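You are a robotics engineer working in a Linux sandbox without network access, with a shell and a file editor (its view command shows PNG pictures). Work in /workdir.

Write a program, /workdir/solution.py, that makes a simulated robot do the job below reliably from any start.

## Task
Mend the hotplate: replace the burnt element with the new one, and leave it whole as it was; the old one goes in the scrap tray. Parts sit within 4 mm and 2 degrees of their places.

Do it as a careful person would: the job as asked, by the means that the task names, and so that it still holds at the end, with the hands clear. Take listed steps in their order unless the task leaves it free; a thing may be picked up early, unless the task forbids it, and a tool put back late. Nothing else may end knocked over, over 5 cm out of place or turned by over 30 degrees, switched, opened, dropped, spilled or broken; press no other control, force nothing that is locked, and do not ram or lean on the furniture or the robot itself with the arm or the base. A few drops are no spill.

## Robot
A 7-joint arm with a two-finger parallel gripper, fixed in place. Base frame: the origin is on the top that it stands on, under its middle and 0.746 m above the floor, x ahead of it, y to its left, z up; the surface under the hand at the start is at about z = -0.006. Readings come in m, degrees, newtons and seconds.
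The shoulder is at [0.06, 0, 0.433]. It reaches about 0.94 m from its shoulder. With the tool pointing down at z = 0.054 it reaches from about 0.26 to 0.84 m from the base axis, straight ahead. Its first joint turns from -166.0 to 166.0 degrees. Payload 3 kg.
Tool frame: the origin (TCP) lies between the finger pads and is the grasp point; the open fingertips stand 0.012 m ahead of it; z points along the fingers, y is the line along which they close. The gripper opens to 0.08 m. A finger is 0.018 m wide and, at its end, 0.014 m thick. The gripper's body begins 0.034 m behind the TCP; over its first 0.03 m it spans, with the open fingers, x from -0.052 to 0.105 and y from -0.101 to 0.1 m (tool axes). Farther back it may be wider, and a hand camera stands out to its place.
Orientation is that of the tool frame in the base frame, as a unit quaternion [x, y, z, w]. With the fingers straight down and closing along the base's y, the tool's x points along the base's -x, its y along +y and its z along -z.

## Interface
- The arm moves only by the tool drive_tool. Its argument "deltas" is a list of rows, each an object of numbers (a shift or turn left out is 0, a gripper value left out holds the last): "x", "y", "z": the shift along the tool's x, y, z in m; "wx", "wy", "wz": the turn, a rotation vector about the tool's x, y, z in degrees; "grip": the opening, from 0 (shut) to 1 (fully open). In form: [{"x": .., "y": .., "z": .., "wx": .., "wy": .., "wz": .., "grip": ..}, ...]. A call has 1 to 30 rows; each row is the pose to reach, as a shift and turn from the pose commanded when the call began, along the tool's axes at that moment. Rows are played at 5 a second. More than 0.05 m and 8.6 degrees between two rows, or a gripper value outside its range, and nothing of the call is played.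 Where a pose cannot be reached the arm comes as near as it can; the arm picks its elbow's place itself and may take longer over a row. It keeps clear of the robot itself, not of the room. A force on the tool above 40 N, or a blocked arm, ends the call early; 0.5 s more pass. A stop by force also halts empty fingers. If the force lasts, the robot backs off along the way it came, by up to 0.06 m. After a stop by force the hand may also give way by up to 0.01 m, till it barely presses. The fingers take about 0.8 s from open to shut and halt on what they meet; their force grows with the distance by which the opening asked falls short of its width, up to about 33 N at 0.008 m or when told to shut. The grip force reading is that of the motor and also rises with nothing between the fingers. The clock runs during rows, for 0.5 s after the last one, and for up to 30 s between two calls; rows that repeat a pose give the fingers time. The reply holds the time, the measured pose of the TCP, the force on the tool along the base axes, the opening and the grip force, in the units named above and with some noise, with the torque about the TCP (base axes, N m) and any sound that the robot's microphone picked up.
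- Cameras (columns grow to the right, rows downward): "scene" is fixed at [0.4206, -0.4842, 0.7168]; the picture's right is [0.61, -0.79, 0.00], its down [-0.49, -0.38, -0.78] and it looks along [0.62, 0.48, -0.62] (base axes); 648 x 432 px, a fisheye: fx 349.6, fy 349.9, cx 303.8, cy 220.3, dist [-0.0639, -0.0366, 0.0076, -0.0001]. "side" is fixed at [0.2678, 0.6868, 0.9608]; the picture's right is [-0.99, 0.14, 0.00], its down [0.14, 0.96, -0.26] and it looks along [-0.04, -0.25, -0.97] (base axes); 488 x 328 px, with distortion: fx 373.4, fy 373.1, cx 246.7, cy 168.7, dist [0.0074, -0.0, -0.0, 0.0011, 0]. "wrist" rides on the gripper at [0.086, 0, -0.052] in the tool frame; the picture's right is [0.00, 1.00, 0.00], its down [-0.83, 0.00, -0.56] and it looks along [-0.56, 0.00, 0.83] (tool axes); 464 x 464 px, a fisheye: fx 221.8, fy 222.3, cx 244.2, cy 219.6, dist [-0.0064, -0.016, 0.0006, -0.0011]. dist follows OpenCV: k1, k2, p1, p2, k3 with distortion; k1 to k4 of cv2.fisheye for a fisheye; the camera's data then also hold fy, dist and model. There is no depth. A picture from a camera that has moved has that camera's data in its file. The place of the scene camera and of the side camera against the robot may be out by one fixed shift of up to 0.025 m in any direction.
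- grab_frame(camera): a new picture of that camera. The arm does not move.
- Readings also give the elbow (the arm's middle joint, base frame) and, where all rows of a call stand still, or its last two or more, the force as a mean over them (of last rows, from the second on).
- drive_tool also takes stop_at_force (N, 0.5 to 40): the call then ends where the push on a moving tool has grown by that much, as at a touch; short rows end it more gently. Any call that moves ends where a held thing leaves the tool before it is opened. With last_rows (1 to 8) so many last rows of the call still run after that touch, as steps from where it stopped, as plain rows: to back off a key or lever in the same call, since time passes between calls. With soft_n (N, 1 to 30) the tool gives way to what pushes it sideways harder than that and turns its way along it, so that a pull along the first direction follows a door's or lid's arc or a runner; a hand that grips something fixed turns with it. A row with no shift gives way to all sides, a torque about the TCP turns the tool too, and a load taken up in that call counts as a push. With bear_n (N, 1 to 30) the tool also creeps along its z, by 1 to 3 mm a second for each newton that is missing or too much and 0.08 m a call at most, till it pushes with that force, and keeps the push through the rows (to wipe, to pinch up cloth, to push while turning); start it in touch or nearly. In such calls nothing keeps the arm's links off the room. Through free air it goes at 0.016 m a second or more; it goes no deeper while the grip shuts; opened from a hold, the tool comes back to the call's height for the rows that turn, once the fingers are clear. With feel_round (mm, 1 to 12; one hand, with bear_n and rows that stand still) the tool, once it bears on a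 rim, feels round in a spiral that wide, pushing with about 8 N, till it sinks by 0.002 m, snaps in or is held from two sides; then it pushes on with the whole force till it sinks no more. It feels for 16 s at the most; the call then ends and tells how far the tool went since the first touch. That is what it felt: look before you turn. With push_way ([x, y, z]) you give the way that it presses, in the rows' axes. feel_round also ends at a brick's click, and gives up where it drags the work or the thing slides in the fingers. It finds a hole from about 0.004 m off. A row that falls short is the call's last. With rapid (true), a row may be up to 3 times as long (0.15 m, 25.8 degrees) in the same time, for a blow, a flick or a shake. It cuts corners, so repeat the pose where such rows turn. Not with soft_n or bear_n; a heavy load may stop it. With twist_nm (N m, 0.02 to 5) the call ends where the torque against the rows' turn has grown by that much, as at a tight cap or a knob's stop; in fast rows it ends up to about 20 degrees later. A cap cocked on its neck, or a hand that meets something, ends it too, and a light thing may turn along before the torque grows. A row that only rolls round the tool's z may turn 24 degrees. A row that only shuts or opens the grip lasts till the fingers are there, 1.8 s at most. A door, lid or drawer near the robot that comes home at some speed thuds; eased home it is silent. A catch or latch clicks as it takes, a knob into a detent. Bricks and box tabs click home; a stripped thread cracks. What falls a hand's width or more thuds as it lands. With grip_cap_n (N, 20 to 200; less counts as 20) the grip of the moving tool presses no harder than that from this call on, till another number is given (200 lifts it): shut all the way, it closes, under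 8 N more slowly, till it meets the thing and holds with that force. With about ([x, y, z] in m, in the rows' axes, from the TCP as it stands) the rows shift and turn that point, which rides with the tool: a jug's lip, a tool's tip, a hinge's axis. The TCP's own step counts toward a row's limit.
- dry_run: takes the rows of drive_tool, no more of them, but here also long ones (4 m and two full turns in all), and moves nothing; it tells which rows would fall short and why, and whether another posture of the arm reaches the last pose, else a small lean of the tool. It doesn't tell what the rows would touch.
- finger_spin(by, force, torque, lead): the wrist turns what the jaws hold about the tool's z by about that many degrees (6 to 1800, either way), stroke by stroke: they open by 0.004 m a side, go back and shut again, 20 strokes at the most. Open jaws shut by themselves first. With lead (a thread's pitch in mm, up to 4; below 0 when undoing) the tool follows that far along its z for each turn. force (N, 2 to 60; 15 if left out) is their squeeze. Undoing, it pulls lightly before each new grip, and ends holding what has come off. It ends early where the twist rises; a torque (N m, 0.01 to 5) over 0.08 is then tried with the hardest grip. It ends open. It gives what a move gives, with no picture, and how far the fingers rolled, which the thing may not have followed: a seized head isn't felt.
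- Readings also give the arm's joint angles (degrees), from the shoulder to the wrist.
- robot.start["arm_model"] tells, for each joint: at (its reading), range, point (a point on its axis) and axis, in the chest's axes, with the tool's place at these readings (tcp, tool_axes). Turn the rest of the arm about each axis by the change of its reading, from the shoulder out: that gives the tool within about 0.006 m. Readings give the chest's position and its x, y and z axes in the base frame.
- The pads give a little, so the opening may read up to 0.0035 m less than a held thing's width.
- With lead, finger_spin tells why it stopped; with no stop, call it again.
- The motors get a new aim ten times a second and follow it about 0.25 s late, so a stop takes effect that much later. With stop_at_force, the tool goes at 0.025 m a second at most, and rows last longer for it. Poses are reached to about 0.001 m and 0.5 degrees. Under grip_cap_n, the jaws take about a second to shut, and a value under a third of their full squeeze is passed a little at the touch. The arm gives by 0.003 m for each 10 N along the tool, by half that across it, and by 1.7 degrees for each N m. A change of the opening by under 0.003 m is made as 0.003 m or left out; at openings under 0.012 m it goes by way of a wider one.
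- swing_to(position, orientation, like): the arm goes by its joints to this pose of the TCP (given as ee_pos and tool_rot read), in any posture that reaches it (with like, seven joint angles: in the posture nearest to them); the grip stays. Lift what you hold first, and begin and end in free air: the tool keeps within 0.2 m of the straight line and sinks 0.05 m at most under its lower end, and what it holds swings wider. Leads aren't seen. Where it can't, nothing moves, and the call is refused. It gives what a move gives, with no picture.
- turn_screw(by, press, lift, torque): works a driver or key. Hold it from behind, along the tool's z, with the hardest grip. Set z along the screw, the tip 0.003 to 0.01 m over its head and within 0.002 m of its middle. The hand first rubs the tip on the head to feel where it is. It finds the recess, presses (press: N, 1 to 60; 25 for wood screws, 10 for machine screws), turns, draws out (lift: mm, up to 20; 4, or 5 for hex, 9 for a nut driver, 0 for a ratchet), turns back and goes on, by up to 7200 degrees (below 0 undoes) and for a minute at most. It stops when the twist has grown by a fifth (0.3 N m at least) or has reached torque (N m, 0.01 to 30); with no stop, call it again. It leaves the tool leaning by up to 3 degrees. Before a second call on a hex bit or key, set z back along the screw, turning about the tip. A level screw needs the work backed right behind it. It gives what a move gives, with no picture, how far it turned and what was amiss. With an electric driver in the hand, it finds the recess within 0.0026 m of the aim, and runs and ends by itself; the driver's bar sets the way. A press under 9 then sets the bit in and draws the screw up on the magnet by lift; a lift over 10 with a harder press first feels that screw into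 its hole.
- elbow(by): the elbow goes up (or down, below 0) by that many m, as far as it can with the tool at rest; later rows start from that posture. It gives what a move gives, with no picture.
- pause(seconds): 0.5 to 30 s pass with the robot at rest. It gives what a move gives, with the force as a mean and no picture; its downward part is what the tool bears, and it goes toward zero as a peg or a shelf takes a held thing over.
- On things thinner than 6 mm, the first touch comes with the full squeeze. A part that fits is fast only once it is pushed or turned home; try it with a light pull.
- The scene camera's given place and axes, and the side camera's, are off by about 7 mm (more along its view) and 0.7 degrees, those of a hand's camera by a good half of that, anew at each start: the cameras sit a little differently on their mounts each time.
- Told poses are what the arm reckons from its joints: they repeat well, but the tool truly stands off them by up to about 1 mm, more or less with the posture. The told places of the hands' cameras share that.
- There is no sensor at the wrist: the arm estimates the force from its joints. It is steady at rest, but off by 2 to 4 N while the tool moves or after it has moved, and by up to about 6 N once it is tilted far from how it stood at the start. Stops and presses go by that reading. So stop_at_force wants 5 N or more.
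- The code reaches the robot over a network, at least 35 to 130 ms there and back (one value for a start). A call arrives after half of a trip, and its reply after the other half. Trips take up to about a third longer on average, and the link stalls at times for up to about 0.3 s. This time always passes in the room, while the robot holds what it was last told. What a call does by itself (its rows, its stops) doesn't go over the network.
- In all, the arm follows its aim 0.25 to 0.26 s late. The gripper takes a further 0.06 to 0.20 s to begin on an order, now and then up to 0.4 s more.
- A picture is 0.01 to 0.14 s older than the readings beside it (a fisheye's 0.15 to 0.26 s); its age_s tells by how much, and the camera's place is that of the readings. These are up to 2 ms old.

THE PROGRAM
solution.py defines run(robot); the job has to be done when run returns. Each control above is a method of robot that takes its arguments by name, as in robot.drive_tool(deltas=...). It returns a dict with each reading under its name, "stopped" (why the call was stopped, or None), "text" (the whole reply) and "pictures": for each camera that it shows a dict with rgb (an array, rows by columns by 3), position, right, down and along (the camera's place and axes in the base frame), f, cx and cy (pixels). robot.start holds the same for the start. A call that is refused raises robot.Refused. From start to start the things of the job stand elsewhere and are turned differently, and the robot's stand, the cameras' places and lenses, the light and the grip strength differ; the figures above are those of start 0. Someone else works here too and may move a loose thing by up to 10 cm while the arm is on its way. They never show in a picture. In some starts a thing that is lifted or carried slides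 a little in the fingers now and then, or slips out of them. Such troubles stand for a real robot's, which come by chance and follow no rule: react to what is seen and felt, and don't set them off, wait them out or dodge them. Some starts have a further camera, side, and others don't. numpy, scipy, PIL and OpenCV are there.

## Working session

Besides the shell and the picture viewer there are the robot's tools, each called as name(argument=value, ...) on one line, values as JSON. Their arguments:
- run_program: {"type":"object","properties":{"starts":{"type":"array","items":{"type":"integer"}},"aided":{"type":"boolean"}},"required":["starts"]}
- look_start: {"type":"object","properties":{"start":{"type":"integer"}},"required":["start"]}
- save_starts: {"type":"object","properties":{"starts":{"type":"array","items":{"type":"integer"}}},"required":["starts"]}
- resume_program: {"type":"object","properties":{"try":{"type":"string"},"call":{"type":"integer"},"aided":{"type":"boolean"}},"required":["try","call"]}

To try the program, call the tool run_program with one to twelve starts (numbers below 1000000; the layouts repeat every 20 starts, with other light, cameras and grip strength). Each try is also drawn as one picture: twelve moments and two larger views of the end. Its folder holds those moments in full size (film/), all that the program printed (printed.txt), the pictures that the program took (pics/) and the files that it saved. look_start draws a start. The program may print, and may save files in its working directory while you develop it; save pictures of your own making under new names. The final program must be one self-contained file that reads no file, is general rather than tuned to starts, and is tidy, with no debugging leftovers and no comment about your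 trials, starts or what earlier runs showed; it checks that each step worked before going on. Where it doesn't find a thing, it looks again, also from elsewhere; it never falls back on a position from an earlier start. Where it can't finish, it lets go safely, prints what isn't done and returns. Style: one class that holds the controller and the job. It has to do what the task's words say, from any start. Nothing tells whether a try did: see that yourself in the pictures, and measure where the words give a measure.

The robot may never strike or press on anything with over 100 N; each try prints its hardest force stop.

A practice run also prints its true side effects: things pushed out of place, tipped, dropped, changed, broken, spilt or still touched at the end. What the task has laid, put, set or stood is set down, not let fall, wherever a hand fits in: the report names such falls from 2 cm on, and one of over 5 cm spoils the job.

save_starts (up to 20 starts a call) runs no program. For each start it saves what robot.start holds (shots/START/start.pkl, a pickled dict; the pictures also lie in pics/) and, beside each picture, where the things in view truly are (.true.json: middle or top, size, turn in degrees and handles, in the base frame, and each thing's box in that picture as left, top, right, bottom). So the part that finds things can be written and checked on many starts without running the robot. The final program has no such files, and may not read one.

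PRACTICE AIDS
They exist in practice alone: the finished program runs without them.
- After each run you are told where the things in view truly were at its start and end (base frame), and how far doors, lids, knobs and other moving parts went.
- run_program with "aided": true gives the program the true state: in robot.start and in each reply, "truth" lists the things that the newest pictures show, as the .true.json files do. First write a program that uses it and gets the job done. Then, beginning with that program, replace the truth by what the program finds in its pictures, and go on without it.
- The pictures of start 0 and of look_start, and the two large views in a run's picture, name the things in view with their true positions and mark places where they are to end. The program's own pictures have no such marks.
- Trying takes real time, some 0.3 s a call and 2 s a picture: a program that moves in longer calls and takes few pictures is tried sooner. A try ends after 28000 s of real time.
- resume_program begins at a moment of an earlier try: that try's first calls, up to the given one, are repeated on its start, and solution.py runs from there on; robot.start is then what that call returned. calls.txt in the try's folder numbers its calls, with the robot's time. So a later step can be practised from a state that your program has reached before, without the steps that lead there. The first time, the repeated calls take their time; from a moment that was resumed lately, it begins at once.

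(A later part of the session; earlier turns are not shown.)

run_program(starts=[409,429,449,469,435,453,402,408,407,401], aided=false)

```text
start 409: the program ran to its end; ended at 330 s after 199 calls; force stops 0; side effects: none; picture: runs/034_start409/film.png
truly, at the start (base frame, m): pan grid middle [0.137, 0.49, 0.08], turned 51.0 degrees; new element middle [0.285, 0.749, 0.014], turned -116.0 degrees; burnt element middle [0.137, 0.49, 0.072], turned 51.0 degrees; hotplate scrap top [-0.004, 0.302, 0.004], turned 51.0 degrees; hotplate case middle [0.141, 0.487, 0.035], turned 51.0 degrees; brown board middle [0.141, 0.487, -0.004], turned 51.0 degrees
truly, at the end (base frame, m): pan grid middle [0.138, 0.49, 0.08], turned 51.0 degrees; new element middle [0.137, 0.491, 0.072], turned 51.0 degrees; burnt element middle [-0.004, 0.303, 0.018], turned -159.0 degrees; hotplate scrap top [-0.004, 0.302, 0.004], turned 51.0 degrees; hotplate case middle [0.141, 0.487, 0.035], turned 51.0 degrees; brown board middle [0.141, 0.487, -0.004], turned 51.0 degrees; hotplate leaflet middle [-0.069, 0.649, 0.124], turned 49.0 degrees; scrap tray middle [-0.004, 0.302, 0.014], turned 51.0 degrees
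Trying to take the grid off: the grid slipped out of the fingers
Trying to put the grid back: the grid has moved
The hotplate is mended.

start 429: the program ran to its end; ended at 342 s after 195 calls; force stops 0; side effects: none; picture: runs/034_start429/film.png
truly, at the start (base frame, m): pan grid middle [0.137, 0.49, 0.08], turned 51.0 degrees; new element middle [0.285, 0.749, 0.014], turned -116.0 degrees; burnt element middle [0.137, 0.49, 0.072], turned 51.0 degrees; hotplate scrap top [-0.004, 0.302, 0.004], turned 51.0 degrees; hotplate case middle [0.141, 0.487, 0.035], turned 51.0 degrees; brown board middle [0.141, 0.487, -0.004], turned 51.0 degrees; hotplate leaflet middle [-0.069, 0.649, 0.124], turned 49.0 degrees; scrap tray middle [-0.004, 0.302, 0.014], turned 51.0 degrees
truly, at the end (base frame, m): pan grid middle [0.137, 0.49, 0.08], turned 51.0 degrees; new element middle [0.137, 0.491, 0.072], turned 51.0 degrees; burnt element middle [-0.003, 0.304, 0.018], turned -166.0 degrees; hotplate scrap top [-0.004, 0.303, 0.004], turned 51.0 degrees; hotplate case middle [0.142, 0.487, 0.035], turned 51.0 degrees; brown board middle [0.141, 0.487, -0.004], turned 51.0 degrees; hotplate leaflet middle [-0.069, 0.649, 0.124], turned 49.0 degrees; scrap tray middle [-0.004, 0.303, 0.014], turned 51.0 degrees
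The hotplate is mended.

start 449: the program ran to its end; ended at 401 s after 229 calls; force stops 0; side effects: none; picture: runs/034_start449/film.png
truly, at the start (base frame, m): pan grid middle [0.137, 0.49, 0.081], turned 51.0 degrees; new element middle [0.285, 0.749, 0.015], turned -116.0 degrees; burnt element middle [0.137, 0.49, 0.073], turned 51.0 degrees; hotplate scrap top [-0.004, 0.302, 0.005], turned 51.0 degrees; hotplate case middle [0.141, 0.487, 0.036], turned 51.0 degrees; brown board middle [0.141, 0.487, -0.003], turned 51.0 degrees
truly, at the end (base frame, m): pan grid middle [0.137, 0.49, 0.081], turned 51.0 degrees; new element middle [0.137, 0.491, 0.073], turned 51.0 degrees; burnt element middle [-0.004, 0.303, 0.019], turned -162.0 degrees; hotplate scrap top [-0.004, 0.302, 0.005], turned 51.0 degrees; hotplate case middle [0.141, 0.487, 0.036], turned 51.0 degrees; brown board middle [0.141, 0.487, -0.003], turned 51.0 degrees; hotplate leaflet middle [-0.069, 0.649, 0.125], turned 49.0 degrees; scrap tray middle [-0.004, 0.302, 0.015], turned 51.0 degrees
Trying to fit the new element: the new element has moved
Trying to fit the new element: the new element slipped out of the fingers
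The hotplate is mended.

start 469: the program ran to its end; ended at 338 s after 204 calls; force stops 0; side effects: none; picture: runs/034_start469/film.png
truly, at the start (base frame, m): pan grid middle [0.389, 0.295, 0.082], turned 6.0 degrees; new element middle [0.676, 0.374, 0.016], turned -161.0 degrees; burnt element middle [0.389, 0.295, 0.075], turned 6.0 degrees; hotplate scrap top [0.156, 0.262, 0.007], turned 6.0 degrees; hotplate leaflet middle [0.355, 0.553, 0.127], turned 4.0 degrees; hotplate case middle [0.389, 0.289, 0.037], turned 6.0 degrees; brown board middle [0.389, 0.29, -0.002], turned 6.0 degrees; scrap tray middle [0.156, 0.262, 0.017], turned 6.0 degrees; gherkin middle [0.267, 0.757, 0.163], turned 176.0 degrees; gherkin middle [0.238, 0.762, 0.161], turned 136.0 degrees; open gherkin jar middle [0.256, 0.774, 0.173], turned 96.0 degrees; gherkin middle [0.273, 0.786, 0.164], turned -144.0 degrees
truly, at the end (base frame, m): pan grid middle [0.389, 0.294, 0.082], turned 5.0 degrees; new element middle [0.389, 0.295, 0.075], turned 6.0 degrees; burnt element middle [0.163, 0.271, 0.02], turned -12.0 degrees; hotplate scrap top [0.156, 0.262, 0.007], turned 6.0 degrees; hotplate case middle [0.389, 0.289, 0.037], turned 6.0 degrees; brown board middle [0.389, 0.29, -0.002], turned 6.0 degrees; hotplate leaflet middle [0.355, 0.553, 0.127], turned 4.0 degrees; scrap tray middle [0.156, 0.262, 0.017], turned 6.0 degrees
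The hotplate is mended.

start 435: the program ran to its end; ended at 327 s after 194 calls; force stops 0; side effects: none; picture: runs/034_start435/film.png
truly, at the start (base frame, m): pan grid middle [0.358, -0.012, 0.081], turned -129.0 degrees; new element middle [0.212, -0.268, 0.015], turned 101.0 degrees; burnt element middle [0.358, -0.012, 0.073], turned -129.0 degrees; hotplate scrap top [0.497, 0.178, 0.006], turned -129.0 degrees; hotplate leaflet middle [0.557, -0.171, 0.125], turned -129.0 degrees; seamer head middle [0.643, -0.631, 0.339], slid to 0.0 (shut 0.0, open 0.076); gherkin middle [0.773, -0.248, 0.162], turned 41.0 degrees; hotplate case middle [0.354, -0.008, 0.036], turned -129.0 degrees; gherkin middle [0.79, -0.273, 0.163], turned 81.0 degrees; open gherkin jar middle [0.793, -0.252, 0.172], turned -39.0 degrees; gherkin middle [0.797, -0.232, 0.16], turned 1.0 degrees; brown board middle [0.354, -0.009, -0.003], turned -129.0 degrees; seaming roller middle [0.694, -0.653, 0.316], turned to 0.0 degrees (shut 0.0, open 360.0)
truly, at the end (base frame, m): pan grid middle [0.358, -0.013, 0.081], turned -129.0 degrees; new element middle [0.358, -0.012, 0.073], turned -129.0 degrees; burnt element middle [0.497, 0.178, 0.019], turned -69.0 degrees; hotplate scrap top [0.497, 0.178, 0.006], turned -129.0 degrees; hotplate case middle [0.353, -0.009, 0.036], turned -129.0 degrees; brown board middle [0.354, -0.009, -0.003], turned -129.0 degrees; hotplate leaflet middle [0.557, -0.171, 0.125], turned -129.0 degrees; scrap tray middle [0.497, 0.178, 0.016], turned -129.0 degrees
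truly, parts that move: seamer head slides from 0 (shut) to 76 (open) mm: 0 at the start, 0 to 0 on the way, 0 at the end; seaming roller turns from 0 (shut) to 360 (open) degrees: 0 at the start, 0 to 0 on the way, 0 at the end
The hotplate is mended.

start 453: the program ran to its end; ended at 355 s after 213 calls; force stops 0; side effects: none; picture: runs/034_start453/film.png
truly, at the start (base frame, m): pan grid middle [0.208, 0.435, 0.083], turned -121.0 degrees; new element middle [0.02, 0.318, 0.017], turned 62.0 degrees; burnt element middle [0.208, 0.435, 0.075], turned -121.0 degrees; hotplate scrap top [0.32, 0.642, 0.008], turned -121.0 degrees; hotplate case middle [0.204, 0.438, 0.038], turned -121.0 degrees; brown board middle [0.204, 0.437, -0.001], turned -121.0 degrees
truly, at the end (base frame, m): pan grid middle [0.208, 0.435, 0.083], turned -121.0 degrees; new element middle [0.208, 0.435, 0.075], turned -121.0 degrees; burnt element middle [0.32, 0.642, 0.021], turned -119.0 degrees; hotplate scrap top [0.32, 0.642, 0.008], turned -121.0 degrees; hotplate case middle [0.204, 0.438, 0.038], turned -121.0 degrees; brown board middle [0.204, 0.437, -0.001], turned -121.0 degrees; hotplate leaflet middle [0.423, 0.289, 0.127], turned -121.0 degrees; scrap tray middle [0.32, 0.642, 0.018], turned -121.0 degrees
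Trying to take the grid off: the grid slipped out of the fingers
Trying to put the grid back: the grid slipped out of the fingers
The hotplate is mended.

start 402: the program ran to its end; ended at 326 s after 194 calls; force stops 0; side effects: none; picture: runs/034_start402/film.png
truly, at the start (base frame, m): pan grid middle [0.382, 0.332, 0.082], turned 5.0 degrees; new element middle [0.647, 0.306, 0.016], turned -87.0 degrees; burnt element middle [0.382, 0.332, 0.074], turned 5.0 degrees; hotplate scrap top [0.149, 0.299, 0.006], turned 5.0 degrees; hotplate case middle [0.383, 0.326, 0.037], turned 5.0 degrees; brown board middle [0.383, 0.327, -0.002], turned 5.0 degrees; scrap tray middle [0.149, 0.299, 0.016], turned 5.0 degrees; hotplate leaflet middle [0.342, 0.586, 0.126], turned 5.0 degrees
truly, at the end (base frame, m): pan grid middle [0.382, 0.331, 0.082], turned 5.0 degrees; new element middle [0.383, 0.332, 0.074], turned 6.0 degrees; burnt element middle [0.15, 0.299, 0.02], turned 146.0 degrees; hotplate scrap top [0.149, 0.3, 0.006], turned 5.0 degrees; hotplate case middle [0.383, 0.326, 0.037], turned 5.0 degrees; brown board middle [0.383, 0.327, -0.002], turned 5.0 degrees; hotplate leaflet middle [0.342, 0.586, 0.126], turned 5.0 degrees; scrap tray middle [0.149, 0.3, 0.016], turned 5.0 degrees
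The hotplate is mended.

start 408: the program ran to its end; ended at 309 s after 189 calls; force stops 0; side effects: none; picture: runs/034_start408/film.png
truly, at the start (base frame, m): pan grid middle [0.243, 0.457, 0.08], turned -88.0 degrees; new element middle [0.326, 0.235, 0.014], turned -97.0 degrees; burnt element middle [0.243, 0.457, 0.072], turned -88.0 degrees; hotplate scrap top [0.227, 0.691, 0.004], turned -88.0 degrees; hotplate case middle [0.238, 0.456, 0.035], turned -88.0 degrees; brown board middle [0.238, 0.456, -0.004], turned -88.0 degrees; hotplate leaflet middle [0.505, 0.446, 0.124], turned -89.0 degrees; scrap tray middle [0.227, 0.691, 0.014], turned -88.0 degrees
truly, at the end (base frame, m): pan grid middle [0.243, 0.457, 0.08], turned -89.0 degrees; new element middle [0.243, 0.457, 0.072], turned -89.0 degrees; burnt element middle [0.227, 0.69, 0.018], turned -79.0 degrees; hotplate scrap top [0.227, 0.691, 0.004], turned -88.0 degrees; hotplate case middle [0.238, 0.457, 0.035], turned -88.0 degrees; brown board middle [0.238, 0.457, -0.004], turned -88.0 degrees; hotplate leaflet middle [0.505, 0.446, 0.124], turned -89.0 degrees; scrap tray middle [0.227, 0.691, 0.014], turned -88.0 degrees
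The hotplate is mended.

start 407: the program ran to its end; ended at 342 s after 209 calls; force stops 0; side effects: none; picture: runs/034_start407/film.png
truly, at the start (base frame, m): pan grid middle [0.453, 0.167, 0.087], turned -174.0 degrees; new element middle [0.252, 0.259, 0.021], turned 179.0 degrees; burnt element middle [0.453, 0.167, 0.079], turned -174.0 degrees; hotplate scrap top [0.686, 0.201, 0.011], turned -174.0 degrees; gherkin middle [0.577, -0.294, 0.167], turned -4.0 degrees; gherkin middle [0.571, -0.323, 0.169], turned 36.0 degrees; open gherkin jar middle [0.588, -0.311, 0.177], turned -84.0 degrees; gherkin middle [0.606, -0.3, 0.166], turned -44.0 degrees; hotplate leaflet middle [0.48, -0.086, 0.131], turned -174.0 degrees; gherkin middle [0.6, -0.328, 0.164], turned -84.0 degrees; tin lid middle [0.541, -0.437, 0.122], turned -84.0 degrees; seamer head middle [0.213, -0.471, 0.344], slid to 0.0 (shut 0.0, open 0.076); seaming roller middle [0.233, -0.523, 0.322], turned to 0.0 degrees (shut 0.0, open 360.0); hotplate case middle [0.453, 0.173, 0.042], turned -174.0 degrees
truly, at the end (base frame, m): pan grid middle [0.454, 0.167, 0.087], turned -174.0 degrees; new element middle [0.453, 0.167, 0.079], turned -174.0 degrees; burnt element middle [0.686, 0.202, 0.025], turned 169.0 degrees; hotplate scrap top [0.686, 0.202, 0.011], turned -174.0 degrees; hotplate case middle [0.453, 0.173, 0.042], turned -174.0 degrees; brown board middle [0.453, 0.172, 0.003], turned -174.0 degrees; hotplate leaflet middle [0.48, -0.086, 0.131], turned -174.0 degrees; scrap tray middle [0.686, 0.202, 0.021], turned -174.0 degrees
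truly, parts that move: seamer head slides from 0 (shut) to 76 (open) mm: 0 at the start, 0 to 0 on the way, 0 at the end; seaming roller turns from 0 (shut) to 360 (open) degrees: 0 at the start, 0 to 0 on the way, 0 at the end
Trying to put the grid back: the grid has moved
The hotplate is mended.

start 401: the program ran to its end; ended at 335 s after 198 calls; force stops 0; side effects: none; picture: runs/034_start401/film.png
truly, at the start (base frame, m): pan grid middle [0.468, -0.022, 0.085], turned -147.0 degrees; new element middle [0.279, -0.211, 0.019], turned 146.0 degrees; burnt element middle [0.468, -0.022, 0.077], turned -147.0 degrees; hotplate scrap top [0.66, 0.113, 0.01], turned -147.0 degrees; scrap tray middle [0.66, 0.113, 0.02], turned -147.0 degrees
truly, at the end (base frame, m): pan grid middle [0.467, -0.022, 0.085], turned -147.0 degrees; new element middle [0.468, -0.022, 0.077], turned -147.0 degrees; burnt element middle [0.661, 0.113, 0.023], turned -108.0 degrees; hotplate scrap top [0.66, 0.113, 0.01], turned -147.0 degrees; hotplate case middle [0.465, -0.018, 0.04], turned -147.0 degrees; brown board middle [0.465, -0.018, 0.001], turned -147.0 degrees; hotplate leaflet middle [0.601, -0.254, 0.129], turned -147.0 degrees; scrap tray middle [0.66, 0.113, 0.02], turned -147.0 degrees
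Trying to take the grid off: the grid slipped out of the fingers
The hotplate is mended.
```

View /workdir/runs/034_start453/film.png

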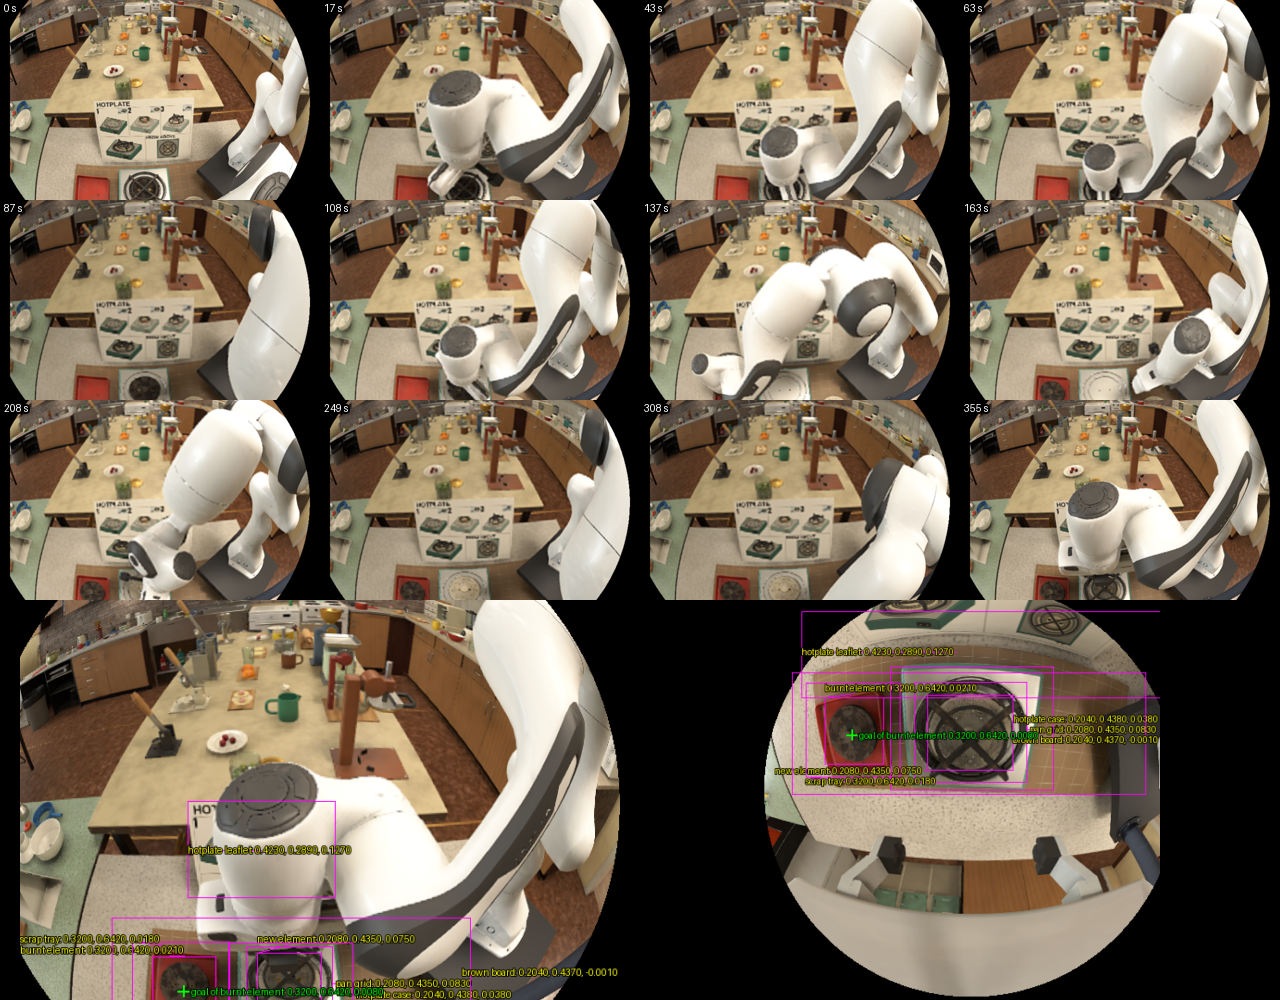

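```bash
cd /workdir && cmp solution.py runs/034_start453/solution.py && echo same; grep -n "truth\|open(\|pickle\|imwrite\|DROPS\|sleep" solution.py; grep -n "^import\|^from\|^class\|print(" solution.py; awk 'length>120' solution.py | wc -l; cp solution.py good_034.py
```

```text
same
6:from contextlib import suppress
7:from types import SimpleNamespace as Record
9:import cv2
10:import numpy as np
11:from scipy.spatial.transform import Rotation
629:class Mender:
655:        print('Not done: ' + '; '.join(words for words, _ in steps) if steps else 'The hotplate is mended.')
665:                print(f'Trying to {words}: {trouble}')
0
```

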